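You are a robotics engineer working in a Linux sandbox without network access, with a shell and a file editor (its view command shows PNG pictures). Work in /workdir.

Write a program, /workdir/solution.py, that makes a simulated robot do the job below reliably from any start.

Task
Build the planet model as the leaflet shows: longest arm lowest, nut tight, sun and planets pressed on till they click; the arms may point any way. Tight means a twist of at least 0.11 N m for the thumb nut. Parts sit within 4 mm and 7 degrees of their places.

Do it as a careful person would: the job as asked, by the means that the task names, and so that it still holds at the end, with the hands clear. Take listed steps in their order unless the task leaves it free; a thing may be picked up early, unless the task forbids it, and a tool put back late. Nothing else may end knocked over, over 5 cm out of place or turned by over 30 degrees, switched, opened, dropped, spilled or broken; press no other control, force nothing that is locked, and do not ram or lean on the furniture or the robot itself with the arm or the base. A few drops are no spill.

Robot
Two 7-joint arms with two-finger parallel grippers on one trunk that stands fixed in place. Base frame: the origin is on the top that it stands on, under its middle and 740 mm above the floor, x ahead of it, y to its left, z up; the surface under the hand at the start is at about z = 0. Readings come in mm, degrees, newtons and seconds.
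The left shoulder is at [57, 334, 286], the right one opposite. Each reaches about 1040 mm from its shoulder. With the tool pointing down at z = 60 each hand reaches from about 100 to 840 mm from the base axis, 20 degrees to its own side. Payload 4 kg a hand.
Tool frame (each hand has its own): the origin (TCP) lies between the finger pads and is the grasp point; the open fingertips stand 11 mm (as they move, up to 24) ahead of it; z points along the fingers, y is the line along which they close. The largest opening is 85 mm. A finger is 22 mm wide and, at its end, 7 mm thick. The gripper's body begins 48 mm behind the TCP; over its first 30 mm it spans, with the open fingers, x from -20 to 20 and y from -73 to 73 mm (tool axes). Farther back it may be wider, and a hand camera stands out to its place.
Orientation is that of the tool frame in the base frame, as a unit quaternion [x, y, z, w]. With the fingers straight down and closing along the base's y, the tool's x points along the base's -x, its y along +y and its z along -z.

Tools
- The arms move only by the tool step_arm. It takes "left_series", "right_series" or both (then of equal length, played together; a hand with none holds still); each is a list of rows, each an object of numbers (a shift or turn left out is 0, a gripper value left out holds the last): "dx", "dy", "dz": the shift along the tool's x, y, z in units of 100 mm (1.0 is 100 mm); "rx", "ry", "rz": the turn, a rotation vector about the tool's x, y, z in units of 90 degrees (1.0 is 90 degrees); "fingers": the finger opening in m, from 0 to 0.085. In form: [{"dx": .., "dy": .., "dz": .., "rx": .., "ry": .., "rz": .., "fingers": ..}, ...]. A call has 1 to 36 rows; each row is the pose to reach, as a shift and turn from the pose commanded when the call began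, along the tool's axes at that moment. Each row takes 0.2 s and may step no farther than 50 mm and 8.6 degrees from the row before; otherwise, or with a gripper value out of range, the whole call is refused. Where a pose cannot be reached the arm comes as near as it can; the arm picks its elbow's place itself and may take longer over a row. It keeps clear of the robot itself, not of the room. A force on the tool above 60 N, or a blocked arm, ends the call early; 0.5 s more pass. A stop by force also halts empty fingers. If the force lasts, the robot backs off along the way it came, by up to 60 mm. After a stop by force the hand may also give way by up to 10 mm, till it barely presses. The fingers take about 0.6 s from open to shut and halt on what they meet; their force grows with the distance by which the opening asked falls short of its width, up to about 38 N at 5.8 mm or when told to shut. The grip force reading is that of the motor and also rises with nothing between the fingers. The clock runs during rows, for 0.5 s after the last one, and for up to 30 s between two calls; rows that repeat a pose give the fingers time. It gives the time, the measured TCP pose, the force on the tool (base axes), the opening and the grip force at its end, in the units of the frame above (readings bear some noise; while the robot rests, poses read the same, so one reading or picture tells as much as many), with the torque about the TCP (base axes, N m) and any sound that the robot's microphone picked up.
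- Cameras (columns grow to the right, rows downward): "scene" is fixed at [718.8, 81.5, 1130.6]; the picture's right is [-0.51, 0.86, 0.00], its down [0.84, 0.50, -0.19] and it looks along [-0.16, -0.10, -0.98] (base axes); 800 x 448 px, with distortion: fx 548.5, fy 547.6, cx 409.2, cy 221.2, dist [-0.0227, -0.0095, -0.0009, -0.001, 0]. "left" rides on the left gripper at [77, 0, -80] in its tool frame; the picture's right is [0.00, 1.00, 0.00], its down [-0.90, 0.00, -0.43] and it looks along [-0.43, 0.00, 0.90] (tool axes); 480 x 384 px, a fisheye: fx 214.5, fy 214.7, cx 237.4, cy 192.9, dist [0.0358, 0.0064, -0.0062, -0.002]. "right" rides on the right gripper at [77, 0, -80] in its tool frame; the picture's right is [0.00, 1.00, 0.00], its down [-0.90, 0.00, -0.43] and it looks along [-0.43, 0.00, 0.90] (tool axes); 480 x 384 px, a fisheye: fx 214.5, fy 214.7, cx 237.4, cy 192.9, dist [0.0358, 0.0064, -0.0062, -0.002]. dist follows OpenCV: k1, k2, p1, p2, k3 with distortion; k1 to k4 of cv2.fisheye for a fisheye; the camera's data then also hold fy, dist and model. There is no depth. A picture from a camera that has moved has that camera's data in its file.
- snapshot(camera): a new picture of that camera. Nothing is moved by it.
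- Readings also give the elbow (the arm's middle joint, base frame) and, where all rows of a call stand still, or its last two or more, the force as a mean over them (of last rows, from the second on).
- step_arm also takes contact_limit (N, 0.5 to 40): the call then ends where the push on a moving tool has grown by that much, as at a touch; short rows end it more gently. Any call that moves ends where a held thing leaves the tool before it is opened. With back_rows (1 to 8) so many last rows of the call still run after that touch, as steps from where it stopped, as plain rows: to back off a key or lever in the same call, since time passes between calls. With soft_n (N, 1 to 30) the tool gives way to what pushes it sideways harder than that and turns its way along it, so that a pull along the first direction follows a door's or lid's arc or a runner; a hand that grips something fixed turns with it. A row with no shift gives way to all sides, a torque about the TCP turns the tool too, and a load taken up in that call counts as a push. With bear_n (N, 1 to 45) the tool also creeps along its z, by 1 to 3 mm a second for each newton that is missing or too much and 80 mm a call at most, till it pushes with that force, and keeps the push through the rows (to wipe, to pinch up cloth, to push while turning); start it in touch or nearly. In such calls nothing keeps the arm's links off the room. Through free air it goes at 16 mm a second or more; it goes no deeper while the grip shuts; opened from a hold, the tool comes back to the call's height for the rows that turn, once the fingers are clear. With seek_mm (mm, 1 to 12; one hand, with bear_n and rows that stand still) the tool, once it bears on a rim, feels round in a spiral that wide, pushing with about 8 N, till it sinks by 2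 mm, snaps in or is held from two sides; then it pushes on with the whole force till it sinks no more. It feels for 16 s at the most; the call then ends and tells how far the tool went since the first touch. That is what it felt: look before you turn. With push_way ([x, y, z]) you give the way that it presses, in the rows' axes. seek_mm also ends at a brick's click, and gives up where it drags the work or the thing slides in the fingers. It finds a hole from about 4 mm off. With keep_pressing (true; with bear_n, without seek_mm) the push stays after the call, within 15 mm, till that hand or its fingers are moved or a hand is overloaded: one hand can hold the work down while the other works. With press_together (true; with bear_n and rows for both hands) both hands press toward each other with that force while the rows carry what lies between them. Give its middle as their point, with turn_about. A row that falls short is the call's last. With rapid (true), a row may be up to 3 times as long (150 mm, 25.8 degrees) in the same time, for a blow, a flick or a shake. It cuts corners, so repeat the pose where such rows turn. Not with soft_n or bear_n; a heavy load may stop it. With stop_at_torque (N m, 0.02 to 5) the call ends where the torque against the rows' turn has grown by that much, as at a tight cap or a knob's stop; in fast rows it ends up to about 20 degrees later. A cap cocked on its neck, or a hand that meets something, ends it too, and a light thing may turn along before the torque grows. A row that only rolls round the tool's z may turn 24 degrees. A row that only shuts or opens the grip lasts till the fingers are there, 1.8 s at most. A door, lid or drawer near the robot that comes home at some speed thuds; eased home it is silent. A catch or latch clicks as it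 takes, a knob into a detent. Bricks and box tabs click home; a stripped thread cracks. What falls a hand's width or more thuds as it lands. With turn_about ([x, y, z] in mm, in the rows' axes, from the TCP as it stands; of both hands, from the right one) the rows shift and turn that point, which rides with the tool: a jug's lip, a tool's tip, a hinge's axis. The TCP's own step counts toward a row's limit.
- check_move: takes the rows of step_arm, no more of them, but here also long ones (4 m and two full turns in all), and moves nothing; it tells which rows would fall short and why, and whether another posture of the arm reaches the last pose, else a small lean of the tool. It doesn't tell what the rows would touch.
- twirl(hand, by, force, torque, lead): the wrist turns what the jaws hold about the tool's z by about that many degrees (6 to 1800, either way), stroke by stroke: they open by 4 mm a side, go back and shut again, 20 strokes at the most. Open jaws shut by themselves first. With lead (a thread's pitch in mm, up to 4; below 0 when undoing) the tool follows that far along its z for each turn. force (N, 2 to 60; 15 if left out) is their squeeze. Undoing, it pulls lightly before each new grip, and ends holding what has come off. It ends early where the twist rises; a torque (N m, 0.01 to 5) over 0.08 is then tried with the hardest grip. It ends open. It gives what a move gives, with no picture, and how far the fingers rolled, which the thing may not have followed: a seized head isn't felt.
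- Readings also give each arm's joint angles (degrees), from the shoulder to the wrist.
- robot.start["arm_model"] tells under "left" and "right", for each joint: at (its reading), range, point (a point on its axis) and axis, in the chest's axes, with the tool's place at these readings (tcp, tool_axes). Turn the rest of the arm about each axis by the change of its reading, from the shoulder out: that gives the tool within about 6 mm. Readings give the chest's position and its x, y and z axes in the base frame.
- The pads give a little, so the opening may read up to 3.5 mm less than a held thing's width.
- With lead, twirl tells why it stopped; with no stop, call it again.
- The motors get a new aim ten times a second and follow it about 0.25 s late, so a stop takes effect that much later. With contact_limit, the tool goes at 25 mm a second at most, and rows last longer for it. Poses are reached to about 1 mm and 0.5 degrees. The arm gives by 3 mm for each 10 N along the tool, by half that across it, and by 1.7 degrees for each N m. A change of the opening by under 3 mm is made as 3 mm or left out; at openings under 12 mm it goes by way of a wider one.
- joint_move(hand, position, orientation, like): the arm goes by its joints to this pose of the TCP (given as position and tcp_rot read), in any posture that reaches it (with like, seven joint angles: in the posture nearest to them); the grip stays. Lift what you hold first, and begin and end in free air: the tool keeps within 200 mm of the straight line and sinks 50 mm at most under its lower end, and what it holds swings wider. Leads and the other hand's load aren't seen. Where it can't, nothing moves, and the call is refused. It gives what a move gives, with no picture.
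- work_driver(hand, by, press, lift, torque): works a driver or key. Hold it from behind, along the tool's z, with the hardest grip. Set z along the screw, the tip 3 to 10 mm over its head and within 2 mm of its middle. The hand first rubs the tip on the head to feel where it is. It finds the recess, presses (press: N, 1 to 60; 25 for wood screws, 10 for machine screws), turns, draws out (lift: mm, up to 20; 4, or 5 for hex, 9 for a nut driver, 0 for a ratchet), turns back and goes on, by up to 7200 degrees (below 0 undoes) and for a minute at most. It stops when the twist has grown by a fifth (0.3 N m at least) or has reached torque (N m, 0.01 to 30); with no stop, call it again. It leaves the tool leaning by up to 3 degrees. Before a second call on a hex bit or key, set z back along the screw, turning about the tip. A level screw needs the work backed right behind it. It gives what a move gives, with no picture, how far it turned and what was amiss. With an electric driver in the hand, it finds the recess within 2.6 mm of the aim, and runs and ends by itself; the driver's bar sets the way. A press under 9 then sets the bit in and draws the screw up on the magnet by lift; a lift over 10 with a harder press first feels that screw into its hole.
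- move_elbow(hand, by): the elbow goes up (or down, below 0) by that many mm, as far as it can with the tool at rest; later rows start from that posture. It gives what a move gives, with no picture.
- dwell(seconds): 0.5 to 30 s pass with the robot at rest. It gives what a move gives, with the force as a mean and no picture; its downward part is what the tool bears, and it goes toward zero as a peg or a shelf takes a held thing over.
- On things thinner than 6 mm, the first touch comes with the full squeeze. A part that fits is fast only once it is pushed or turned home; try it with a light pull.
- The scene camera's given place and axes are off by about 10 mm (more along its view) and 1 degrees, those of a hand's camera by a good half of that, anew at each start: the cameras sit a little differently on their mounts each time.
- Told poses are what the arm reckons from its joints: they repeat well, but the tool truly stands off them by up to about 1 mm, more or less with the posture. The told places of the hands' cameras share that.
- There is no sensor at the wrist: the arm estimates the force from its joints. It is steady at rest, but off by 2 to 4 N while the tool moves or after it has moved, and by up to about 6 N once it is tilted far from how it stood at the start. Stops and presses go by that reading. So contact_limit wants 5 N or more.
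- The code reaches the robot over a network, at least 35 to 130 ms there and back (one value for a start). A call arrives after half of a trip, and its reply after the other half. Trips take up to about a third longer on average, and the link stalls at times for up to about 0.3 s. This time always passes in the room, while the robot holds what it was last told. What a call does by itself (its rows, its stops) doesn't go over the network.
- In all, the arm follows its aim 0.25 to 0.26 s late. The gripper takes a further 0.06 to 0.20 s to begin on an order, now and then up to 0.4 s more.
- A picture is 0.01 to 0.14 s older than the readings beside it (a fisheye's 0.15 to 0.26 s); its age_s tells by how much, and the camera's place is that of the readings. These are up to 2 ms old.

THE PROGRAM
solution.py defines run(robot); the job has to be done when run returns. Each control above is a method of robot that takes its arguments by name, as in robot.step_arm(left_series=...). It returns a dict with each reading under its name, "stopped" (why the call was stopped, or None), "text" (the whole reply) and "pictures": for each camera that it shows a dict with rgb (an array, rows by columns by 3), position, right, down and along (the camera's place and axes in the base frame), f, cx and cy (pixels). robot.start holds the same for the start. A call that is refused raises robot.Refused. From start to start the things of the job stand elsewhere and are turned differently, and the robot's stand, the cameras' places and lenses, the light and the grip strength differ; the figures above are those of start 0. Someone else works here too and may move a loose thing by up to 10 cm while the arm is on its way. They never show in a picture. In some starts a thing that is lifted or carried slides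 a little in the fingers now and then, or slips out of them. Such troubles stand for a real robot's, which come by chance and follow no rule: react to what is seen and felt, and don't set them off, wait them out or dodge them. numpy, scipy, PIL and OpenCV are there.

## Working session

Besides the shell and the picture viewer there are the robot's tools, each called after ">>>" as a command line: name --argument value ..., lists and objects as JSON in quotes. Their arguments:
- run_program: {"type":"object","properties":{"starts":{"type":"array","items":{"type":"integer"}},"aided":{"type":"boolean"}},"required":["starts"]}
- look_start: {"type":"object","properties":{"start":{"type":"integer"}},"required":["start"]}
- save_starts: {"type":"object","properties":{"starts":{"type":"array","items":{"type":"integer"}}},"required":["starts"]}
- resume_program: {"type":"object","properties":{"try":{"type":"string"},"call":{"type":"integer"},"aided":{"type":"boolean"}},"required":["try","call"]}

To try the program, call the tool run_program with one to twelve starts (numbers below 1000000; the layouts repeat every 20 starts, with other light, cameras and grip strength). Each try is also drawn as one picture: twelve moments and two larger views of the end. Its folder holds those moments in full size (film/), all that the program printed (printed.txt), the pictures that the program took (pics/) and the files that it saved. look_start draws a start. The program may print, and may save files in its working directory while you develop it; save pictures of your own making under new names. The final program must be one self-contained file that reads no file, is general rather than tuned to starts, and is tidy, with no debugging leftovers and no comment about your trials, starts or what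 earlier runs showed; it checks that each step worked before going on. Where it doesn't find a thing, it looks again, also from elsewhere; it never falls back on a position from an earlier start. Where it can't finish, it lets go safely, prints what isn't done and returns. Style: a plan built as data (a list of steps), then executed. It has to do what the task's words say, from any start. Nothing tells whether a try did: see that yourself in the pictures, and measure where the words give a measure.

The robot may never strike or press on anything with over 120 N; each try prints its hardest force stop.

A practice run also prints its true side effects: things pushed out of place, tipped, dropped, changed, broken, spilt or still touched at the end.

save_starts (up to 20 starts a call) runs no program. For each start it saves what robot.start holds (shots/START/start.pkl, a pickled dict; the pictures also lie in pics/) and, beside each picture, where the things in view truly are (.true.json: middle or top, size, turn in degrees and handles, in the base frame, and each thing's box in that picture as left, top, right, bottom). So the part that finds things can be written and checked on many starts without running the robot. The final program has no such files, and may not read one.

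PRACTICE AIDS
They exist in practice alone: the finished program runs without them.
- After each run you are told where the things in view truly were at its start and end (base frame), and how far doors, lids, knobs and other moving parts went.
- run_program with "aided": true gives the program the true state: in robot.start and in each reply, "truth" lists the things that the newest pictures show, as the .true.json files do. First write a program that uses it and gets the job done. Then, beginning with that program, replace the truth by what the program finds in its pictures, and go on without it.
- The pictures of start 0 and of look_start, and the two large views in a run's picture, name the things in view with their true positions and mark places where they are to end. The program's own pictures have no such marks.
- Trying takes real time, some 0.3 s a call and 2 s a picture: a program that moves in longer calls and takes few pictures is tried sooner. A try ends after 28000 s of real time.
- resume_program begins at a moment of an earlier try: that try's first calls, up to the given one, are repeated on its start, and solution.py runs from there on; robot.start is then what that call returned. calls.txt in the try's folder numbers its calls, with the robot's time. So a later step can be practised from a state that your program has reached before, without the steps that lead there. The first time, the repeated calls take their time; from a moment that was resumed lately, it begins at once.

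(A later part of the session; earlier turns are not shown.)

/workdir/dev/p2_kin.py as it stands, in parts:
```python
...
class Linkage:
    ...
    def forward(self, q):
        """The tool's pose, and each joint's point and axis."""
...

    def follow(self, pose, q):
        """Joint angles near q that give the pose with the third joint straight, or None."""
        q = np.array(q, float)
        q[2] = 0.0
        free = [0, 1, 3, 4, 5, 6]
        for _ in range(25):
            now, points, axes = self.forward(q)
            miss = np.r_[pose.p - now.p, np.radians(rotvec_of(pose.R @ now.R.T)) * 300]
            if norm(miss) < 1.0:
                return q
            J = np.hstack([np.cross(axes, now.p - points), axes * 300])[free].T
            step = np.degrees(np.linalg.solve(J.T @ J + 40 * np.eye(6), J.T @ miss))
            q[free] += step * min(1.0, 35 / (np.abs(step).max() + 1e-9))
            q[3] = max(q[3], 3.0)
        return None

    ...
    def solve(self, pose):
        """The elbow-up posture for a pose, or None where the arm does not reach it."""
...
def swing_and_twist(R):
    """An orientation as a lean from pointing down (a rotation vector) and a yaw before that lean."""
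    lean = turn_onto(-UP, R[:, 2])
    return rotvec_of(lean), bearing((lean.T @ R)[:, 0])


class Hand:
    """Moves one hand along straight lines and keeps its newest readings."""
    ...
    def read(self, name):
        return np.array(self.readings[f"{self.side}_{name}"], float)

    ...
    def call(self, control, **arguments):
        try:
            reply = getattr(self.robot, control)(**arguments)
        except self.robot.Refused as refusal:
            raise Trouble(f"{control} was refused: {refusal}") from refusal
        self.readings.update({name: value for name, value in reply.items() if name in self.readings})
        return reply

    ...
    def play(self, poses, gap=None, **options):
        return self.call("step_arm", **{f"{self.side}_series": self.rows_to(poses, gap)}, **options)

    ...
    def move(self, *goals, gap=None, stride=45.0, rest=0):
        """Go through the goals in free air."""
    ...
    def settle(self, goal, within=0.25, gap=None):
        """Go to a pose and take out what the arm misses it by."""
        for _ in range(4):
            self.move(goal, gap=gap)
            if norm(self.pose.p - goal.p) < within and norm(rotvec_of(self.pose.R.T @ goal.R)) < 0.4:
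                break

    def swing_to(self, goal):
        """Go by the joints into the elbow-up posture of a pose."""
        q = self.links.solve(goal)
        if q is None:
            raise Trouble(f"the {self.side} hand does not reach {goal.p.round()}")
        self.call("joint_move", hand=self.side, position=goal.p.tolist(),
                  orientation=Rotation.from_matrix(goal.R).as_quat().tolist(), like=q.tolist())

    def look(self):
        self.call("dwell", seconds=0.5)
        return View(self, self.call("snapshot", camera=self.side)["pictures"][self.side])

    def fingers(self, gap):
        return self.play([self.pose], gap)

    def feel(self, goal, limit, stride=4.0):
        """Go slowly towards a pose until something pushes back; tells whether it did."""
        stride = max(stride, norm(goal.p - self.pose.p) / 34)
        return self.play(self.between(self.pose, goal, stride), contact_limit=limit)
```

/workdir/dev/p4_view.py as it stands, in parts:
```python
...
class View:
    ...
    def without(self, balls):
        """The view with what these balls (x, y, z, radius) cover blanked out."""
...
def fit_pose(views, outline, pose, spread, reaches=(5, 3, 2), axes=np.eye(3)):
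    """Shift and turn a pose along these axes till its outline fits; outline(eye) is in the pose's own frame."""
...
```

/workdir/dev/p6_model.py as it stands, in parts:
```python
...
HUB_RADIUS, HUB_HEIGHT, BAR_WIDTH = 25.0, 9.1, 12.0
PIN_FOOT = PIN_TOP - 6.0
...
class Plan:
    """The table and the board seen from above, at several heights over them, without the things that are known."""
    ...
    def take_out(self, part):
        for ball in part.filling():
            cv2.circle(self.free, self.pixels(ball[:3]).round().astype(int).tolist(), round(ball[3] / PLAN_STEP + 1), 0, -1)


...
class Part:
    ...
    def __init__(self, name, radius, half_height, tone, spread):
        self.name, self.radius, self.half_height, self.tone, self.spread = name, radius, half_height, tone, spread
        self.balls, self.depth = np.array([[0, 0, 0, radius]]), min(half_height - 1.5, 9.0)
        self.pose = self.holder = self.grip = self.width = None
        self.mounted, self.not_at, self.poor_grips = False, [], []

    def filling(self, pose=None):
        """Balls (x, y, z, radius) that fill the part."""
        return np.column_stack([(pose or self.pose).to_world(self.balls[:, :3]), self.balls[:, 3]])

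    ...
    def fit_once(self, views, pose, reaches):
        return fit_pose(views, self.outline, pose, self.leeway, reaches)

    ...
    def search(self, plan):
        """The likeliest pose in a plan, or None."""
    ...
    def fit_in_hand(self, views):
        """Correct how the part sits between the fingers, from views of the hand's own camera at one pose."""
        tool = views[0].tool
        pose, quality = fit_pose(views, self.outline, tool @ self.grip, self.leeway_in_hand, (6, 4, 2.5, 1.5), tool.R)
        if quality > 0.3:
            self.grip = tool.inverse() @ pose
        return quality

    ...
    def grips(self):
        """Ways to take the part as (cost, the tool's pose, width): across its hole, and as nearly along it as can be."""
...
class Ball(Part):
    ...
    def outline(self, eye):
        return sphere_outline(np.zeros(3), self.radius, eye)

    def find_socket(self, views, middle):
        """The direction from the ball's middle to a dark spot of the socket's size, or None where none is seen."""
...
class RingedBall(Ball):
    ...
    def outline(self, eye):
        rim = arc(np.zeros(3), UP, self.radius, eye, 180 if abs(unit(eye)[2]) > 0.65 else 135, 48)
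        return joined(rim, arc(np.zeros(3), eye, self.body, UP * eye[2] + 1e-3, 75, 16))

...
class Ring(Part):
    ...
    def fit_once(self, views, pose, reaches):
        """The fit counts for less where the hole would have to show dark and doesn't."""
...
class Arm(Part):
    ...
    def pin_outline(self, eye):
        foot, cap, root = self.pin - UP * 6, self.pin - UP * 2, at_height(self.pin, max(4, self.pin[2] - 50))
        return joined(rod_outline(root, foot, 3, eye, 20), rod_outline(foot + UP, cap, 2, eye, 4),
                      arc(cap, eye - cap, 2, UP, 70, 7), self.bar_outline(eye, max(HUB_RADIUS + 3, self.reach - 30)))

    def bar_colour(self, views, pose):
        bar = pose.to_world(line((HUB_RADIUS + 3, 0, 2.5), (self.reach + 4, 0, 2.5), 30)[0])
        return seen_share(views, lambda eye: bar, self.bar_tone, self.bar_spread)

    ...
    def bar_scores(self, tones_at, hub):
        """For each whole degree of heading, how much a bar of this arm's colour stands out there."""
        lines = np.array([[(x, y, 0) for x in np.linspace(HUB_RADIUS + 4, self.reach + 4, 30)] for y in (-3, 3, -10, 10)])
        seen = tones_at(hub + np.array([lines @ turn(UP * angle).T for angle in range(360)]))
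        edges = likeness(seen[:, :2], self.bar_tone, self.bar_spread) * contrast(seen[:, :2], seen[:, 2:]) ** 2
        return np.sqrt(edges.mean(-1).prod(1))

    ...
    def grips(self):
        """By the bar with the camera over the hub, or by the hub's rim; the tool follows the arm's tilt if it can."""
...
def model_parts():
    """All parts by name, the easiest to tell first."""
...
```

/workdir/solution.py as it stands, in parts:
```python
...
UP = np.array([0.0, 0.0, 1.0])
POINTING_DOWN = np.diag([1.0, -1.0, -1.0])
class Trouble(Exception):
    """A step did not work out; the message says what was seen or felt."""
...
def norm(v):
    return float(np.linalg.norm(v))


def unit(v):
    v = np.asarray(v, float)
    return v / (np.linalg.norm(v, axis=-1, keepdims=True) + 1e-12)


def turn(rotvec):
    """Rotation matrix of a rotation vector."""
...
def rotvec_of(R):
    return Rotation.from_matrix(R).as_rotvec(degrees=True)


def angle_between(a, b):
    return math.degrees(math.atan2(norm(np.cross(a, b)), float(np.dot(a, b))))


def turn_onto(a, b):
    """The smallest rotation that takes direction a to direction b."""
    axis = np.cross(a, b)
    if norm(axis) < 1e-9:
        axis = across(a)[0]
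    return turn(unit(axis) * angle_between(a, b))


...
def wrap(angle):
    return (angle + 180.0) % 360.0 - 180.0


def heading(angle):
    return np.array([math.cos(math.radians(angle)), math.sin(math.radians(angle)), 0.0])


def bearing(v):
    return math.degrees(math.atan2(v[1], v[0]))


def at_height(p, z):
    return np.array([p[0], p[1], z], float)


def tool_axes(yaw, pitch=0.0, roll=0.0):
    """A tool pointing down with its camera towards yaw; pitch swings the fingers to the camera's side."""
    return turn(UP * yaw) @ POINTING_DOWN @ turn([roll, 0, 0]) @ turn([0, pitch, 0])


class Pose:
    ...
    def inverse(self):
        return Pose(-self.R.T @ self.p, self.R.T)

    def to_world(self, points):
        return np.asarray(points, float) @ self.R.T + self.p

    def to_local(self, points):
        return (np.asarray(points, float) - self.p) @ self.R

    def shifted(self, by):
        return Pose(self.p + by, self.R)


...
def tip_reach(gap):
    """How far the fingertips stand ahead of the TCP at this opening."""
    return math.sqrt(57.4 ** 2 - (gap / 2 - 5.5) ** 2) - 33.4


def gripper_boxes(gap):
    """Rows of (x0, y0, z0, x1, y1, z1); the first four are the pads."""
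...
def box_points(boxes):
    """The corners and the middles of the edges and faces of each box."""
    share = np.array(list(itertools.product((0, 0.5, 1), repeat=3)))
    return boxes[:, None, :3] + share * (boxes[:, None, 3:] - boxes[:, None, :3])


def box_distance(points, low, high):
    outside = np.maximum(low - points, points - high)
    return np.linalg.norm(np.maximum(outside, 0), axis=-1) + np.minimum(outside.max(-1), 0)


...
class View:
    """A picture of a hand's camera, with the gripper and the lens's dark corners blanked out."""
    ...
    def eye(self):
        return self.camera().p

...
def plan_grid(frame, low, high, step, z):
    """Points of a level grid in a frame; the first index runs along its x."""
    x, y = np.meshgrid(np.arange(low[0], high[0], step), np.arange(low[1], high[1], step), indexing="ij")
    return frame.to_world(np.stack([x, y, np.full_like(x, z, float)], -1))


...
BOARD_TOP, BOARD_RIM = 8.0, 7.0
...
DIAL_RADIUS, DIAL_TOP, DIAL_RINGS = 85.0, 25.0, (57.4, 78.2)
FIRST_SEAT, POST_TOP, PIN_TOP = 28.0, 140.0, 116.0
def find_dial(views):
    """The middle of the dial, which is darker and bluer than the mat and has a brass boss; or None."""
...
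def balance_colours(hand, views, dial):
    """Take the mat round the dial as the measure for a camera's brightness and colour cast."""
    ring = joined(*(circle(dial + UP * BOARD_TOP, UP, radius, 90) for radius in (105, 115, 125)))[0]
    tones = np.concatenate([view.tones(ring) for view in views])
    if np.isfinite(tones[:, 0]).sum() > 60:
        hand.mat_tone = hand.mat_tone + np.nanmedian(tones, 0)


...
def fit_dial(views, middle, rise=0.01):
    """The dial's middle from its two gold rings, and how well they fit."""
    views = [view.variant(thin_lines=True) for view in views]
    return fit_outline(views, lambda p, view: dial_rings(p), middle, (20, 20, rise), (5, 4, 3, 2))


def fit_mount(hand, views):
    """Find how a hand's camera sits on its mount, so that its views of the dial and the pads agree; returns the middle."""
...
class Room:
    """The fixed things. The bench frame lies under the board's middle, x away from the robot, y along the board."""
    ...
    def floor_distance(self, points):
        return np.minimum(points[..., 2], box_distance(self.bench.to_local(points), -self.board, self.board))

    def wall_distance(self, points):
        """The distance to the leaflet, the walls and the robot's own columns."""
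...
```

```bash
cd /workdir/dev; cat > p7_shop.py <<'E'

# ---------------------------------------------------------------- moving about without touching anything

CARRY_HEIGHT = 200.0


def viewing_pose(target, distance, axes, back=10.0, aside=0.0):
    """The tool's pose that shows a point at this distance from the camera, back degrees towards the fingers."""
    ahead = np.array([77 - distance * math.sin(math.radians(back)), aside, distance * math.cos(math.radians(back)) - 80])
    return Pose(target - axes @ ahead, axes)


def backed(pose, by):
    return pose.shifted(-by * pose.R[:, 2])


class Workshop:
    """The two hands and all that is known about the things around them."""

    def __init__(self, robot):
        readings = {name: value for name, value in robot.start.items() if name.startswith(("left_", "right_"))}
        self.robot, self.hands = robot, [Hand(robot, side, readings) for side in ("left", "right")]
        self.room = self.post = None
        self.parts, self.pegs, self.resting = model_parts(), np.zeros((0, 4)), {}

    def other(self, hand):
        return self.hands[hand is self.hands[0]]

    def nearer_hands(self, point):
        return sorted(self.hands, key=lambda hand: -point[1] * hand.links.column[1])

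    def held_by(self, hand):
        return [part for part in self.parts.values() if part.holder is hand]

    def obstacles(self, without=()):
        """Balls (x, y, z, radius) that fill the post, the pegs and all parts that are not held."""
        post = [[*at_height(self.post, z), 4.5] for z in np.arange(POST_TOP - 4, FIRST_SEAT, -5)]
        parts = [part.filling() for part in self.parts.values() if part.pose and not part.holder and part not in without]
        return np.concatenate([post, self.pegs] + parts)

    def ground_distance(self, points):
        from_post = np.linalg.norm(points[..., :2] - self.post[:2], axis=-1)
        dial = np.maximum(from_post - DIAL_RADIUS - 1, points[..., 2] - np.where(from_post < 28, FIRST_SEAT, DIAL_TOP))
        return np.minimum(self.room.floor_distance(points), dial)

    def gripper_room(self, pose, gap, obstacles):
        """The room that the gripper has at a pose beyond what it needs; the pads need least."""
        boxes = gripper_boxes(gap)
        needed = np.array([1.0] * 4 + [4.0] * 4 + [6.0] * 7)
        corners = pose.to_world(box_points(boxes))
        room = min((self.ground_distance(corners).min(1) - needed + 0.4).min(),
                   (self.room.wall_distance(corners).min(1) - needed - 8).min())
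        near = obstacles[np.linalg.norm(obstacles[:, :3] - pose.p + 150 * pose.R[:, 2], axis=1) < 250]
        if len(near):
            gaps = box_distance(pose.to_local(near[:, :3])[:, None], boxes[:, :3], boxes[:, 3:]) - near[:, 3:]
            room = min(room, (gaps - needed).min())
        return room

    def arm_room(self, hand, pose, other_at_rest=True):
        """The degrees or millimetres that the arm has to spare at a pose; below zero it cannot be there."""
        q = hand.links.solve(pose)
        if q is None:
            return -99.0
        links = hand.links.middle_line(q)
        room = min(hand.links.slack(q) - 3, self.room.wall_distance(links[:-4]).min() - 75, links[:-4, 2].min() - 90)
        if other_at_rest and self.other(hand) in self.resting:
            room = min(room, np.linalg.norm(links[:, None] - self.resting[self.other(hand)][1], axis=-1).min() - 180)
        return room

    def load_room(self, balls, obstacles):
        """The room that a part with this filling would have."""
        between = np.linalg.norm(balls[:, None, :3] - obstacles[:, :3], axis=-1) - obstacles[:, 3]
        nearest = [between.min(1), self.ground_distance(balls[:, :3]), self.room.wall_distance(balls[:, :3]) - 8]
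        return (np.minimum.reduce(nearest) - balls[:, 3]).min()

    def room_at(self, hand, pose, obstacles, gap=None):
        loads = [self.load_room(part.filling(pose @ part.grip), obstacles) for part in self.held_by(hand)]
        return min([self.gripper_room(pose, hand.gap if gap is None else gap, obstacles)] + loads)

    def can_stay(self, hand, pose, gap=None, room=8):
        return self.arm_room(hand, pose) > 2 and self.room_at(hand, pose, self.obstacles(), gap) > room

    def ways(self, hand, goal):
        """Lists of poses that lead to a goal, the shortest first."""
        start = hand.pose
        yield [goal]
        for height, back, by_way_of in itertools.product((CARRY_HEIGHT, 260, 330), (0, 70), (None, "arc", "post")):
            first, last = backed(start, back), backed(goal, back)
            up, down = (Pose(at_height(end.p, max(end.p[2], height)), end.R) for end in (first, last))
            middle = []
            if by_way_of == "arc":
                halfway = hand.between(up, down, 15)
                halfway = halfway[len(halfway) // 2]
                middle = [halfway.shifted(120 * unit(at_height(halfway.p - hand.links.column, 0)))]
            elif by_way_of == "post":
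                middle = [Pose(at_height(self.post, height), end.R) for end in (start, goal)]
            yield [first, up, *middle, down, last, goal]

    def is_free(self, hand, way, gap, other_at_rest):
        """Close to things, the hand may only go straight up and down or along its fingers."""
        obstacles, start = self.obstacles(), hand.pose
        for goal in way:
            shift, poses = goal.p - start.p, hand.between(start, goal, 12)
            straight = min(norm(shift[:2]), norm((shift @ goal.R)[:2])) < 4 and norm(rotvec_of(goal.R.T @ start.R)) < 6
            ends = min(self.room_at(hand, end, obstacles, gap) for end in (start, goal))
            needed = np.clip(ends - 1.5, -np.inf if straight else 5, 12)
            if (any(self.room_at(hand, pose, obstacles, gap) < needed for pose in poses)
                    or any(self.arm_room(hand, pose, other_at_rest) < -3 for pose in poses[3::4])):
                return False
            start = goal
        return True

    def travel(self, hand, goal, gap=None, other_at_rest=True):
        """Go to a pose by the first of several ways that is free."""
        if other_at_rest:
            self.rest(self.other(hand))
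        for way in self.ways(hand, goal):
            way = [pose for pose, before in zip(way, [hand.pose] + way)
                   if pose is goal or norm(pose.p - before.p) > 1 or not np.allclose(pose.R, before.R)]
            if self.is_free(hand, way, max(hand.gap, gap or 0), other_at_rest):
                return hand.move(*way, gap=gap)
        raise Trouble(f"the {hand.side} hand has no free way to {goal.p.round()}")

    def choose_resting_pose(self, hand):
        outward = np.sign(hand.links.column[1])
        poses = (Pose(hand.links.column + reach * heading(outward * angle) + UP * 340, tool_axes(outward * angle))
                 for angle in (25, 10, -5) for reach in (290, 380))
        pose = next((pose for pose in poses if self.can_stay(hand, pose, 85)), hand.pose)
        self.resting[hand] = pose, hand.links.middle_line(hand.links.solve(pose))

    def rest(self, hand):
        pose = self.resting[hand][0]
        if norm(pose.p - hand.pose.p) > 10:
            self.travel(hand, pose, other_at_rest=False)

    def outward(self, hand, point):
        """The yaw at which the camera faces away from the shoulder and the last joint is at its middle."""
        return bearing(point - hand.links.column)

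    def look_at(self, point, distance, hands=None, yaw=None, aside=0.0):
        """A list with a view of a point from above, by the first hand and pose that can give it; or an empty one."""
        for pitch, farther, turned in itertools.product((0, 20, 40, -20), (0, 40, 100), (0, 45, -45, 90, -90, 140, -140)):
            for hand in hands or self.nearer_hands(point):
                axes = tool_axes((self.outward(hand, point) if yaw is None else yaw) + turned, pitch)
                pose = viewing_pose(point, distance + farther, axes, aside=aside)
                if self.can_stay(hand, pose, 85) and self.has_way(hand, pose):
                    self.travel(hand, pose, 85)
                    return [hand.look()]
        return []

    def has_way(self, hand, goal):
        return any(self.is_free(hand, way, 85, True) for way in self.ways(hand, goal))

    def find_room(self):
        """Find the model's base, the board and the leaflet, and turn both cameras outward."""
        views = [View(hand, self.robot.start["pictures"][hand.side]) for hand in self.hands]
        for hand in self.hands:
            hand.swing_to(Pose(at_height(hand.pose.p, 350), tool_axes(self.outward(hand, hand.pose.p))))
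            views.append(hand.look())
        self.post = find_dial(views)
        if self.post is None:
            raise Trouble("the model's base is not to be seen")
        for hand in self.hands:
            balance_colours(hand, [view for view in views if view.hand is hand], self.post)
        self.room = Room(views, self.post, [hand.links.column for hand in self.hands] + [np.zeros(3)])
        for hand in self.hands:
            self.choose_resting_pose(hand)
        return views

    def calibrate(self, hand):
        """Look at the dial from several sides to learn how this hand's camera truly sits."""
        views, dial = [], self.post + UP * DIAL_TOP
        for yaw, pitch, distance, back, aside in ((70, 0, 260, 10, 0), (0, 0, 260, 15, -110), (0, 0, 200, 0, 0),
                                                  (0, 0, 260, 15, 110), (0, 25, 260, 15, 0), (-70, 0, 340, 10, 0),
                                                  (-70, 0, 210, 5, 0)):
            pose = viewing_pose(dial, distance, tool_axes(self.outward(hand, dial) + yaw, pitch), back, aside)
            if self.can_stay(hand, pose):
                self.travel(hand, pose)
                views.append(hand.look())
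        self.post = fit_mount(hand, views)
        balance_colours(hand, views, self.post)
        return views

    def survey(self, hand, distance=290.0, rows=5):
        """Views of the board and the table round it, on this hand's side."""
        depth, length, _ = self.room.board
        spots = [(x, y) for number, y in enumerate(np.linspace(-length - 70, length + 30, rows))
                 for x in (-depth - 30, depth - 60)[::1 if number % 2 else -1]]
        points = [self.room.bench.to_world([x, y, 0]) for x, y in spots]
        points = [point for point in points if self.nearer_hands(point)[0] is hand]
        return [view for point in points[::1 if hand.side == "left" else -1] for view in self.look_at(point, distance)]
E
cat > p8_skills.py <<'E'

# ---------------------------------------------------------------- finding, taking and turning over parts

OPENING = 16.0
MOST_LEAN = 47.0


class Handling(Workshop):
    def loose_parts(self):
        return [part for part in self.parts.values() if not part.mounted and not part.holder]

    def base_filling(self):
        spots = [(x, y) for x, y in itertools.product(range(-80, 81, 8), repeat=2) if math.hypot(x, y) < 80]
        return np.array([[*(self.post + (x, y, DIAL_TOP - 8)), 8.0] for x, y in spots])

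    def find(self, views, wanted, middle, reach):
        """Search the views for these loose parts, within reach of a point; those not found become unknown."""
        for part in wanted:
            part.pose = None
        self.pegs = self.pegs[np.abs(self.room.bench.to_local(self.pegs[:, :3]) - self.room.bench.to_local(middle)).max(1) > reach / 2]
        for arms in (True, False):
            known = self.obstacles()
            plan = Plan(views, self.room, np.concatenate([known, self.base_filling()]), middle, reach)
            for part in wanted:
                if isinstance(part, Arm) == arms:
                    part.pose = part.search(plan)
                    if part.pose:
                        plan.take_out(part)
        pegs = plan.pegs()
        self.pegs = np.concatenate([self.pegs, pegs[np.linalg.norm(pegs[:, :2] - middle[:2], axis=1) < 0.7 * reach]])

    def take_stock(self):
        """Calibrate both cameras, look over the whole table and find every part."""
        views = self.find_room()
        for hand in self.hands:
            views += self.calibrate(hand) + self.survey(hand)
        self.room = Room(views, self.post, self.room.columns)
        self.find(views, self.loose_parts(), self.post, 1400)

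    def is_gone(self, views, part):
        others = self.obstacles(without=[part])
        colour, seen = part.colour([view.without(others) for view in views], part.pose)
        return seen > 0.5 and colour < 0.2

    def review(self, views, part, middle, reach=170.0):
        """Find a part anew, and with it any neighbour that is no longer where it was."""
        moved = [other for other in self.loose_parts()
                 if other is part or not other.pose or norm(other.pose.p - middle) < reach and self.is_gone(views, other)]
        self.find(views, moved, middle, reach)

    def search_for(self, part, last_seen):
        """Look for a lost part round where it was, and then all over the table."""
        if last_seen is not None:
            views = [view for aside in (-70, 70) for view in self.look_at(at_height(last_seen, 0), 300, aside=aside)]
            self.review(views, part, last_seen, 260)
        for distance, rows in ((290, 5), (220, 8)):
            if not part.pose:
                views = [view for hand in self.hands for view in self.survey(hand, distance, rows)]
                self.review(views, part, self.post, 1400)
        if not part.pose:
            part.not_at.clear()
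            raise Trouble(f"{part.name} is nowhere to be seen")

    def locate(self, part):
        """Measure from close by how a loose part lies; returns the views."""
        last_seen = part.last_seen
        for _ in range(4):
            if not part.pose:
                self.search_for(part, last_seen)
            before, grasp = part.pose, self.choose_grasp(part, rough=True)
            hands, yaw = ([grasp[0]], swing_and_twist(grasp[1].R)[1]) if grasp else (None, None)
            views = [view for aside in (-50, 50) for view in self.look_at(before.p, 165, hands, yaw, aside)]
            self.review(views, part, before.p)
            if part.pose and norm(part.pose.p - before.p) < 25:
                if isinstance(part, Ball):
                    self.orient_ball(part, views, before)
                return views
            last_seen = before.p
            part.not_at.append(before.p)
        raise Trouble(f"{part.name} is not where it seemed to be")

    def orient_ball(self, ball, views, before):
        """A socket that does not show from above points downward: as it did before, or straight down."""
        others = self.obstacles(without=[ball])
        socket = ball.find_socket([view.without(others) for view in views], ball.pose.p)
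        if socket is not None:
            ball.pose = Pose(ball.pose.p, turn_onto(-UP, socket))
        elif not isinstance(ball, RingedBall):
            axis = before.R[:, 2]
            ball.pose = Pose(ball.pose.p, turn_onto(UP, unit(at_height(axis, max(axis[2], 0.45)))))

    def choose_grasp(self, part, rough=False):
        """The best way to take a part that the gripper has room for, as (hand, pose, width); or None."""
        others, everything = self.obstacles(without=[part]), self.obstacles()
        best, chosen = np.inf, None
        for cost, pose, width in sorted(part.grips(), key=lambda grip: grip[0]):
            if cost >= best or rough and chosen:
                break
            cost += 25 * sum(norm(rotvec_of(pose.R.T @ R)) < 25 for R in part.poor_grips)
            tight = pose.shifted(UP * 3 * rough)
            if cost >= best or min(self.gripper_room(tight, width, others), self.gripper_room(tight, width + OPENING, everything)) < 0:
                continue
            cost += 3 * max(0, 6 - self.gripper_room(pose.shifted(UP * 6), width + OPENING, others))
            for rank, hand in enumerate(self.nearer_hands(pose.p)):
                swing = norm(rotvec_of(pose.R.T @ hand.pose.R)) if norm(hand.pose.p - pose.p) < 200 else 180
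                total = cost + 6 * rank + swing / 30
                if total < best:
                    slack = min(self.arm_room(hand, backed(pose, by)) for by in (0, 45))
                    total += max(0, 25 - slack) / 3
                    if slack > 2 and total < best and min(self.gripper_room(backed(pose, by), width + OPENING, everything) for by in (15, 30, 45)) > 0:
                        best, chosen = total, (hand, pose, width)
        return chosen

    def pick(self, part):
        views = self.locate(part)
        grasp = self.choose_grasp(part)
        if not grasp:
            self.pegs = self.pegs[np.linalg.norm(self.pegs[:, :3] - part.pose.p, axis=1) > 60]
            grasp = self.choose_grasp(part)
        if not grasp:
            raise Trouble(f"there is no room to take {part.name}")
        hand, pose, width = grasp
        self.travel(hand, backed(pose, 45), width + OPENING)
        view, planned = hand.look(), part.pose
        if self.is_gone([view], part):
            part.last_seen, part.pose = planned.p, None
            raise Trouble(f"{part.name} has been moved")
        others = self.obstacles(without=[part])
        part.pose = part.fit_once([seen.without(others) for seen in views + [view]], planned, (2.5, 1.5))[0]
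        pose = pose.shifted(at_height(part.pose.p - planned.p, 0))
        part.poor_grips.append(pose.R)
        hand.settle(backed(pose, 22), 0.5)
        touched = hand.feel(pose, 7)["stopped"]
        if touched and norm(hand.pose.p - pose.p) > 2.5:
            hand.move(backed(pose, 45))
            raise Trouble(f"the fingers met something beside {part.name}")
        hand.settle(backed(hand.pose, 0.7) if touched else pose, 0.4)
        hand.fingers(0)
        if not width - 3.8 < hand.gap < width + 1.8:
            held = hand.gap
            hand.fingers(width + OPENING)
            hand.move(backed(pose, 45))
            part.not_at += [part.pose.p] * (held < 9)
            raise Trouble(f"the fingers shut to {held:.0f} mm instead of holding {part.name}")
        part.holder, part.width, part.grip = hand, hand.gap, hand.pose.inverse() @ part.pose
        part.grip.p[1] *= isinstance(part, Arm) and width == BAR_WIDTH
        part.not_at.clear()
        self.lift(hand)
        part.poor_grips.clear()

    def lift(self, hand, by=45.0):
        """Straight up if that is free, else back along the fingers."""
        ways = [[hand.pose.shifted(UP * by)], [hand.pose.shifted(UP * 2), backed(hand.pose, by).shifted(UP * 2)]]
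        hand.move(*next((way for way in ways if self.is_free(hand, way, hand.gap, True)), ways[1]))
        self.check_hold(hand)

    def check_hold(self, hand):
        for part in self.held_by(hand):
            if hand.gap < part.width - 3.0:
                part.last_seen, part.pose, part.holder = hand.pose.p, None, None
                raise Trouble(f"{part.name} slipped out of the fingers")

    def let_go(self, part, opening=OPENING):
        """Open a little so that the part settles between the fingers, then further, and draw back."""
        hand = part.holder
        part.pose, part.holder = hand.pose @ part.grip, None
        hand.play([hand.pose] * 4, max(part.width + 4, 12))
        hand.fingers(part.width + opening)
        self.lift(hand)

    def inspect_socket(self, ball):
        """Show a held ball to the other hand's camera, to see which way its socket points."""
        holder, viewer = ball.holder, self.other(ball.holder)
        side = 1 if holder.side == "left" else -1
        for x, height in itertools.product((450, 510, 390, 570), (250, 310)):
            looking = Pose([x, side * 60, height], tool_axes(side * 90, 90))
            spot, axes = looking.to_world([62, 0, -15 - 2 * max(0, ball.radius - 12)]), tool_axes(-side * 90, 80)
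            showing = Pose(spot - axes @ ball.grip.p, axes)
            if all(self.arm_room(hand, pose, False) > 2 and self.room_at(hand, pose, self.obstacles()) > 12
                   for hand, pose in ((holder, showing), (viewer, looking))):
                break
        else:
            raise Trouble("there is no room to look under the ball")
        self.travel(holder, showing)
        ball.fit_in_hand([holder.look()])
        self.travel(viewer, backed(looking, 110), 85, other_at_rest=False)
        viewer.move(looking)
        view = viewer.look()
        viewer.move(backed(looking, 110))
        self.check_hold(holder)
        seen = fit_pose([view], ball.outline, holder.pose @ ball.grip, (2, 2, 2, 0.01, 0.01, 0.01), (9, 5, 3, 2))[0]
        socket = ball.find_socket([view], seen.p)
        if socket is None:
            axis = ball.grip.R[:, 2]
            ball.grip = Pose(ball.grip.p, turn_onto(UP, unit(at_height(axis + [1e-3, 0, 0], max(axis[2], 0.0)))))
        else:
            ball.grip = Pose(ball.grip.p, turn_onto(-UP, socket @ holder.pose.R))

    def set_down(self, part):
        """Put a held part on a roomy spot of the mat, turned as nearly upright as the fingers allow."""
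        hand, obstacles = part.holder, self.obstacles()
        axis = part.grip.R[:, 2] * (np.sign(-part.grip.R[2, 2]) if isinstance(part, Ring) else 1)
        righting = rotvec_of(turn_onto(axis, -UP))
        for share in np.linspace(min(1, 50 / (norm(righting) + 1e-6)), 0, 16):
            R = POINTING_DOWN @ turn(share * righting)
            balls = part.filling(Pose(np.zeros(3), R) @ part.grip)
            lowest_part, lowest_finger = (balls[:, 2] - balls[:, 3]).min(), (box_points(gripper_boxes(part.width + 4)) @ R.T)[..., 2].min()
            if lowest_part - lowest_finger < 3.5:
                break
        height = BOARD_TOP - min(lowest_part - 0.3, lowest_finger - 0.8)
        spots = plan_grid(self.room.bench, 35 - self.room.board[:2], self.room.board[:2] - 35, 25, BOARD_TOP).reshape(-1, 3)
        tall = obstacles[obstacles[:, 2] > 20]
        roomy = np.minimum.reduce([np.linalg.norm(spots[:, None, :2] - obstacles[:, :2], axis=-1).min(1) * 3,
                                   np.linalg.norm(spots[:, None, :2] - tall[:, :2], axis=-1).min(1),
                                   np.linalg.norm(spots - self.post, axis=1) - DIAL_RADIUS, self.room.wall_distance(spots) - 40])
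        merit = roomy.clip(max=110) - np.linalg.norm(spots - hand.pose.p, axis=1) / 25
        for spot, yaw in itertools.product(spots[np.argsort(-merit)[:40]], (0, 180, 45, -45, 90, -90, 135, -135)):
            axes = turn(UP * (self.outward(hand, spot) + yaw)) @ R
            pose = Pose(at_height(spot - axes @ part.grip.p, height), axes)
            left = axes @ axis
            again = Pose(spot + UP * 25, tool_axes(bearing(-left), min(55, angle_between(left, UP)))) if left[2] < 0.9 else pose.shifted(UP * 20)
            if (self.arm_room(hand, pose) > 8 and self.room_at(hand, pose.shifted(UP * 6), obstacles, part.width + OPENING) > 4
                    and self.can_stay(hand, pose.shifted(UP * 30), room=15)
                    and any(self.arm_room(either, again) > 5 for either in self.hands) and self.gripper_room(again, 40, obstacles) > 0):
                self.travel(hand, pose.shifted(UP * 15))
                hand.feel(pose, 6)
                self.let_go(part)
                part.pose = part.pose.shifted(UP * (BOARD_TOP - height - lowest_part))
                return
        raise Trouble(f"there is no room to put {part.name} down")
E
cat > p9_build.py <<'E'

# ---------------------------------------------------------------- building the model

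COLLAR_SEAT = FIRST_SEAT + 8 * HUB_HEIGHT + 6.0
NUT_SEAT, THREAD_LENGTH, THREAD_PITCH = COLLAR_SEAT + 13.0, 5.0, 1.0
NUT_TORQUE = 0.2
PRESSES = (12, 18, 25, 33, 42)


class Builder(Handling):
    def mounted_arms(self):
        return [part for part in self.parts.values() if isinstance(part, Arm) and part.mounted]

    def measure_post(self, views):
        """Take the post's place from the dial's rings; if the base has been moved, find it anew."""
        hiding = np.concatenate([self.obstacles()] + [part.filling(views[-1].tool @ part.grip) for part in self.held_by(views[-1].hand)])
        views = [view.without(hiding) for view in views]
        middle, quality = fit_dial(views, self.post)
        if quality < 0.4:
            rough = find_dial(views)
            middle, quality = fit_dial(views, self.post if rough is None else rough)
        if quality < 0.4:
            raise Trouble("the dial's rings are not to be seen")
        shift, self.post = at_height(middle - self.post, 0), at_height(middle, 0)
        for part in self.parts.values():
            if part.mounted:
                part.pose = part.pose.shifted(shift)
        return norm(shift)

    def measure_arms(self):
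        """Find which way each mounted arm points now."""
        views = [view for aside in (-60, 60) for view in self.look_at(self.post + UP * PIN_TOP, 220, aside=aside)]
        self.measure_post(views)
        for arm in self.mounted_arms():
            hub = at_height(self.post, arm.seat)
            bar = sum(arm.bar_scores(view.tones, hub + UP * 2.5) for view in views)
            angle = np.argmax(bar * (1.5 - np.abs(wrap(np.arange(360) - bearing(arm.pose.R[:, 0]))) / 180))
            arm.pose = Pose(hub, turn(UP * angle))
            planet = self.parts[arm.name.split()[0]]
            if planet.mounted:
                planet.pose = Pose(at_height(arm.pose.to_world(arm.pin), planet.pose.p[2]))

    def take_for(self, part, choose_goal):
        """Take a part so that it can go to its place, turning it over on the mat if need be; returns its pose there."""
        for _ in range(7):
            if not part.holder:
                self.pick(part)
            if isinstance(part, Ball):
                self.inspect_socket(part)
            else:
                part.fit_in_hand([part.holder.look()])
            goal = choose_goal(part)
            if goal:
                return goal
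            self.set_down(part)
        raise Trouble(f"{part.name} could not be turned the right way up")

    def best_goal(self, part, goals, above):
        """Of (merit, pose) for a held part, the best pose at which the hand has room too; or None."""
        hand, obstacles, best, chosen = part.holder, self.obstacles(), -np.inf, None
        for merit, goal in sorted(goals, key=lambda entry: -entry[0]):
            pose = goal @ part.grip.inverse()
            if merit > best and angle_between(pose.R[:, 2], -UP) < MOST_LEAN:
                poses = [pose.shifted(UP * height) for height in np.linspace(0, above, 4)]
                room = min(self.gripper_room(each, part.width + 10, obstacles) for each in poses)
                slack = min(self.arm_room(hand, each) for each in poses[::3]) if room > 0 else 0
                merit -= 3 * max(0, 6 - room) + max(0, 25 - slack) / 2
                if slack > 4 and merit > best:
                    best, chosen = merit, goal
        return chosen

    def upright_goals(self, part, middle, camera_to=None):
        """A round part at this place, turned every way; the camera may be wanted on one side."""
        flip = POINTING_DOWN if isinstance(part, Ring) and part.grip.R[2, 2] > 0 else np.eye(3)
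        goals = [Pose(middle, turn(UP * yaw) @ flip) for yaw in range(0, 360, 10)]
        wanted = self.outward(part.holder, middle) if camera_to is None else camera_to
        return [(-abs(wrap(swing_and_twist(goal.R @ part.grip.R.T)[1] - wanted)) / 12, goal) for goal in goals]

    def arm_goal(self, arm):
        """The arm on the post, pointing where it is least in the way of what is still to be done."""
        loose = np.concatenate([part.filling() for part in self.loose_parts() if part.pose] + [[[0, 0, 0, 0]]])
        pins = np.array([other.pose.to_world(other.pin) for other in self.mounted_arms()] + [np.zeros(3)])
        obstacles, goals = self.obstacles(), []
        for angle in range(0, 360, 4):
            goal = Pose(at_height(self.post, arm.seat), turn(UP * angle))
            balls, pin = arm.filling(goal), goal.to_world(arm.pin)
            bar = balls[np.linalg.norm(balls[:, :2] - self.post[:2], axis=1) > HUB_RADIUS + 12]
            clear = [(np.linalg.norm(bar[:, None, :2] - loose[:, :2], axis=-1) - loose[:, 3]).min(),
                     self.room.wall_distance(bar[:, :3]).min() - 15, np.linalg.norm(pins - pin, axis=1).min() - 10]
            if self.load_room(bar, obstacles) > 1 and min(clear) > 5:
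                goals.append((min(*clear, 65) + sum(np.minimum(clear, 90)) / 10, goal))
        return self.best_goal(arm, goals, POST_TOP + 10 - arm.seat)

    def ring_goal(self, ring):
        return self.best_goal(ring, self.upright_goals(ring, at_height(self.post, NUT_SEAT + THREAD_LENGTH)), 25)

    def thread_on(self, part, goal):
        """Lower a held part over the post to this pose."""
        hand = part.holder

        def at(height):
            return Pose(at_height(self.post, height), goal.R) @ part.grip.inverse()

        over = POST_TOP + part.half_height
        self.travel(hand, at(over + 10))
        for _ in range(3):
            view, before = hand.look(), hand.pose @ part.grip
            self.check_hold(hand)
            part.fit_in_hand([view])
            if self.measure_post([view]) < 4 and norm((hand.pose @ part.grip).p - before.p) < 4:
                break
            self.travel(hand, at(over + 10))
        hand.settle(at(over + 2))
        hand.feel(at(goal.p[2] - 2.5), 7)
        if (hand.pose @ part.grip).p[2] > over - 3:
            hand.play([hand.pose] * 4, bear_n=6, seek_mm=4, push_way=(-UP @ hand.pose.R).tolist())
        for _ in range(3):
            height = (hand.pose @ part.grip).p[2]
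            if goal.p[2] + 1.8 < height < over - 2:
                hand.feel(hand.pose.shifted(UP * (goal.p[2] - 2.5 - height)), 9)
        self.check_hold(hand)
        short = (hand.pose @ part.grip).p[2] - goal.p[2]
        if short > 2.5:
            hand.move(hand.pose.shifted(UP * (over + 10 - goal.p[2] - short)))
            raise Trouble(f"{part.name} caught on the post, {short:.0f} mm above its place")

    def confirm(self, part, hand):
        """See that a part is where it was left on the model."""
        for distance in (0, 190):
            views = self.look_at(part.pose.p, distance, [hand], aside=40) if distance else [hand.look()]
            above = [other.filling() for other in self.parts.values() if other.mounted and other.pose.p[2] > part.pose.p[2] + 5]
            views = [view.without(np.concatenate(above + [np.zeros((1, 4))])) for view in views]
            colour, seen = part.bar_colour(views, part.pose) if isinstance(part, Arm) else part.colour(views, part.pose)
            self.note = (colour, seen)
            if seen > 0.15 and colour > 0.25:
                part.mounted = True
                return
        part.last_seen, part.pose = part.pose.p, None
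        raise Trouble(f"{part.name} is not to be seen at its place")

    def stack_arm(self, arm):
        goal = self.take_for(arm, self.arm_goal)
        hand = arm.holder
        self.thread_on(arm, goal)
        self.let_go(arm, 10)
        arm.pose = Pose(at_height(self.post, arm.seat), turn(UP * bearing(arm.pose.R[:, 0])))
        self.confirm(arm, hand)

    def stack_ring(self, ring):
        """The collar is let slide down the last of the way; the nut comes to rest on the thread."""
        goal = self.take_for(ring, self.ring_goal)
        hand = ring.holder
        self.thread_on(ring, goal)
        self.let_go(ring, 10)
        ring.pose = Pose(at_height(self.post, COLLAR_SEAT if ring.name == "collar" else goal.p[2]))
        self.confirm(ring, hand)

    def tighten(self, nut):
        hand = self.nearer_hands(self.post)[0]
        gap = 2 * nut.radius + OPENING
        pose = Pose(nut.pose.p + UP * (tip_reach(2 * nut.radius) - 2), tool_axes(self.outward(hand, self.post)))
        self.travel(hand, backed(pose, 40), gap)
        self.measure_post([hand.look()])
        pose = Pose(at_height(self.post, pose.p[2]), pose.R)
        hand.settle(backed(pose, 20))
        hand.feel(pose, 7)
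        hand.settle(pose)
        for _ in range(12):
            reply = hand.call("twirl", hand=hand.side, by=720, lead=THREAD_PITCH, torque=NUT_TORQUE)
            tight = "rose to the torque" in (reply["stopped"] or "")
            if tight and reply["fingers rolled"] < 45 or reply["stopped"] and not tight:
                break
        self.lift(hand)
        if not tight:
            raise Trouble(f"the nut did not come tight: {reply['stopped']}")
        nut.pose = Pose(at_height(self.post, NUT_SEAT))
        self.measure_arms()

    def pin_of(self, ball):
        """The top of the pin that a ball goes on, and how deep that goes into it."""
        arm = self.parts.get(f"{ball.name} arm")
        return (arm.pose.to_world(arm.pin), PIN_TOP - PIN_FOOT) if arm else (at_height(self.post, POST_TOP), 10.0)

    def ball_goal(self, ball):
        top, depth = self.pin_of(ball)
        inward = bearing(self.post - top) if ball.name != "sun" else None
        return self.best_goal(ball, self.upright_goals(ball, top + UP * (ball.half_height - depth), inward), 25)

    def aim_ball(self, ball, goal):
        """Hold a ball over its pin and measure both; returns the pin's top."""
        hand, arm = ball.holder, self.parts.get(f"{ball.name} arm")
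        top, depth = self.pin_of(ball)
        over = (goal @ ball.grip.inverse()).shifted(UP * (depth + 16))
        beside = (over.shifted(at_height(over.R @ [-40, side * 55, 0], height)) for height in (0, 20, 40) for side in (1, -1))
        views = []
        for pose in [pose for pose in beside if self.can_stay(hand, pose)][:1] + [over]:
            self.travel(hand, pose)
            views.append(hand.look())
        self.check_hold(hand)
        ball.fit_in_hand(views[-1:])
        if not arm:
            self.measure_post(views)
            return self.pin_of(ball)[0]
        others = self.obstacles(without=[arm])
        others = others[others[:, 2] > arm.seat + 12]
        views = [view.without(np.concatenate([others, ball.filling(view.tool @ ball.grip)])) for view in views]
        pin = Pose(top, arm.pose.R)
        seen, quality = fit_pose(views, lambda eye: shifted_outline(arm.pin_outline(eye + arm.pin), -arm.pin), pin, (3, 3, 0.7, 0.5, 0.5, 1), (8, 5, 3, 1.5))
        self.note = (quality, seen.p - top)
        if quality < 0.45:
            raise Trouble(f"the pin of the {arm.name} is not where it was")
        return seen.p

    def press_on(self, ball):
        goal = self.take_for(ball, self.ball_goal)
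        hand, depth = ball.holder, self.pin_of(ball)[1]
        top = self.aim_ball(ball, goal)
        home = Pose(top + UP * (ball.half_height - depth), goal.R) @ ball.grip.inverse()
        down = (-UP @ home.R).tolist()
        hand.settle(home.shifted(UP * (depth + 2)), 0.2)
        replies = [hand.feel(home, 6)]
        if hand.pose.p[2] > home.p[2] + depth - 2.8:
            replies.append(hand.play([hand.pose] * 4, bear_n=14, seek_mm=3, push_way=down))
        for force in PRESSES:
            if not any(map(snapped, replies)) and hand.pose.p[2] < home.p[2] + depth - 2.8:
                replies.append(hand.play([hand.pose] * 4, bear_n=force, push_way=down))
        hand.ease_off()
        self.check_hold(hand)
        if not any(map(snapped, replies)):
            hand.move(hand.pose.shifted(UP * (depth + 16)))
            raise Trouble(f"{ball.name} did not click")
        self.let_go(ball, 10)
        ball.pose = Pose(top + UP * (ball.half_height - depth))
        self.confirm(ball, hand)

    def recover(self):
        """After trouble: notice what has been lost, and take the hands up out of the way."""
        for hand in self.hands:
            try:
                hand.call("dwell", seconds=1.0)
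                self.check_hold(hand)
            except Trouble as trouble:
                print(trouble)
            if self.room and hand.pose.p[2] < CARRY_HEIGHT - 20:
                self.lift(hand, min(CARRY_HEIGHT - hand.pose.p[2], 110))


def snapped(reply):
    return "snap" in str(reply.get("heard", "")) or "click" in str(reply.get("heard", ""))


def shifted_outline(outline, by):
    return outline[0] + by, outline[1]


# ---------------------------------------------------------------- the plan

PLANETS = ("Mercury", "Venus", "Earth", "Mars", "Jupiter", "Saturn", "Uranus", "Neptune")
PLAN = ([(f"put the {name} arm on the post", Builder.stack_arm, f"{name} arm") for name in reversed(PLANETS)]
        + [("put the collar on the post", Builder.stack_ring, "collar"),
           ("put the nut on the post", Builder.stack_ring, "nut"),
           ("tighten the nut", Builder.tighten, "nut")]
        + [(f"press {name} on", Builder.press_on, name) for name in PLANETS]
        + [("press the sun on", Builder.press_on, "sun")])
TRIES = 6


def carry_out(builder, action, part):
    for _ in range(TRIES):
        try:
            action(builder, part)
            return True
        except Trouble as trouble:
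            print(f"  again: {trouble}")
            builder.recover()
    return False


def run(robot):
    builder = Builder(robot)
    builder.take_stock()
    for words, action, name in PLAN:
        if not carry_out(builder, action, builder.parts[name]):
            print("not done:", words)
            break
    for hand in builder.hands:
        builder.rest(hand)
E
python3 - <<'E'
s=open('p2_kin.py').read()
s=s.replace('''    def follow(self, pose, q):''','''    def middle_line(self, q):
        """Points along the arm from above the shoulder to the gripper; the last four are past the wrist."""
        tool, joints, _ = self.forward(q)
        return np.concatenate([np.linspace(joints[1], joints[3], 5)[2:], np.linspace(joints[3], joints[5], 6),
                               np.linspace(joints[5], tool.p, 5)[1:]])

    def follow(self, pose, q):''')
s=s.replace('''        """Go slowly towards a pose until something pushes back; tells whether it did."""''','''        """Go slowly towards a pose until something pushes back."""''')
s+='''
    def ease_off(self):
        """Rise till the tool no longer bears down on anything."""
        for _ in range(6):
            force = self.read("ft_force")[2]
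            if force > 3.5:
                self.play([self.pose.shifted(UP * 0.3 * (force - 1))] * 2)
'''
open('p2_kin.py','w').write(s)
s=open('p6_model.py').read()
s=s.replace("self.pose = self.holder = self.grip = self.width = None","self.pose = self.last_seen = self.holder = self.grip = self.width = None")
open('p6_model.py','w').write(s)
E
grep -rn "heard\|fingers rolled" /workdir/runs/018_start0/calls.txt | head -3; grep -n "def say" -A3 /workdir/runs/018_start0/solution.py | head
```

```text
263:def say(r):
264-    return [l for l in r['text'].split('\n') if not l.startswith(('left_','right_','chest','t:')) and 'joints allow' not in l]
265-def st(H,r=None):
266-    return f"t={H.readings['t']} p={H.pose.p} F={H.read('ft_force')} M={H.read('moment')} gap={H.gap} g={H.read('finger_force')} {say(r) if r else ''}"
```

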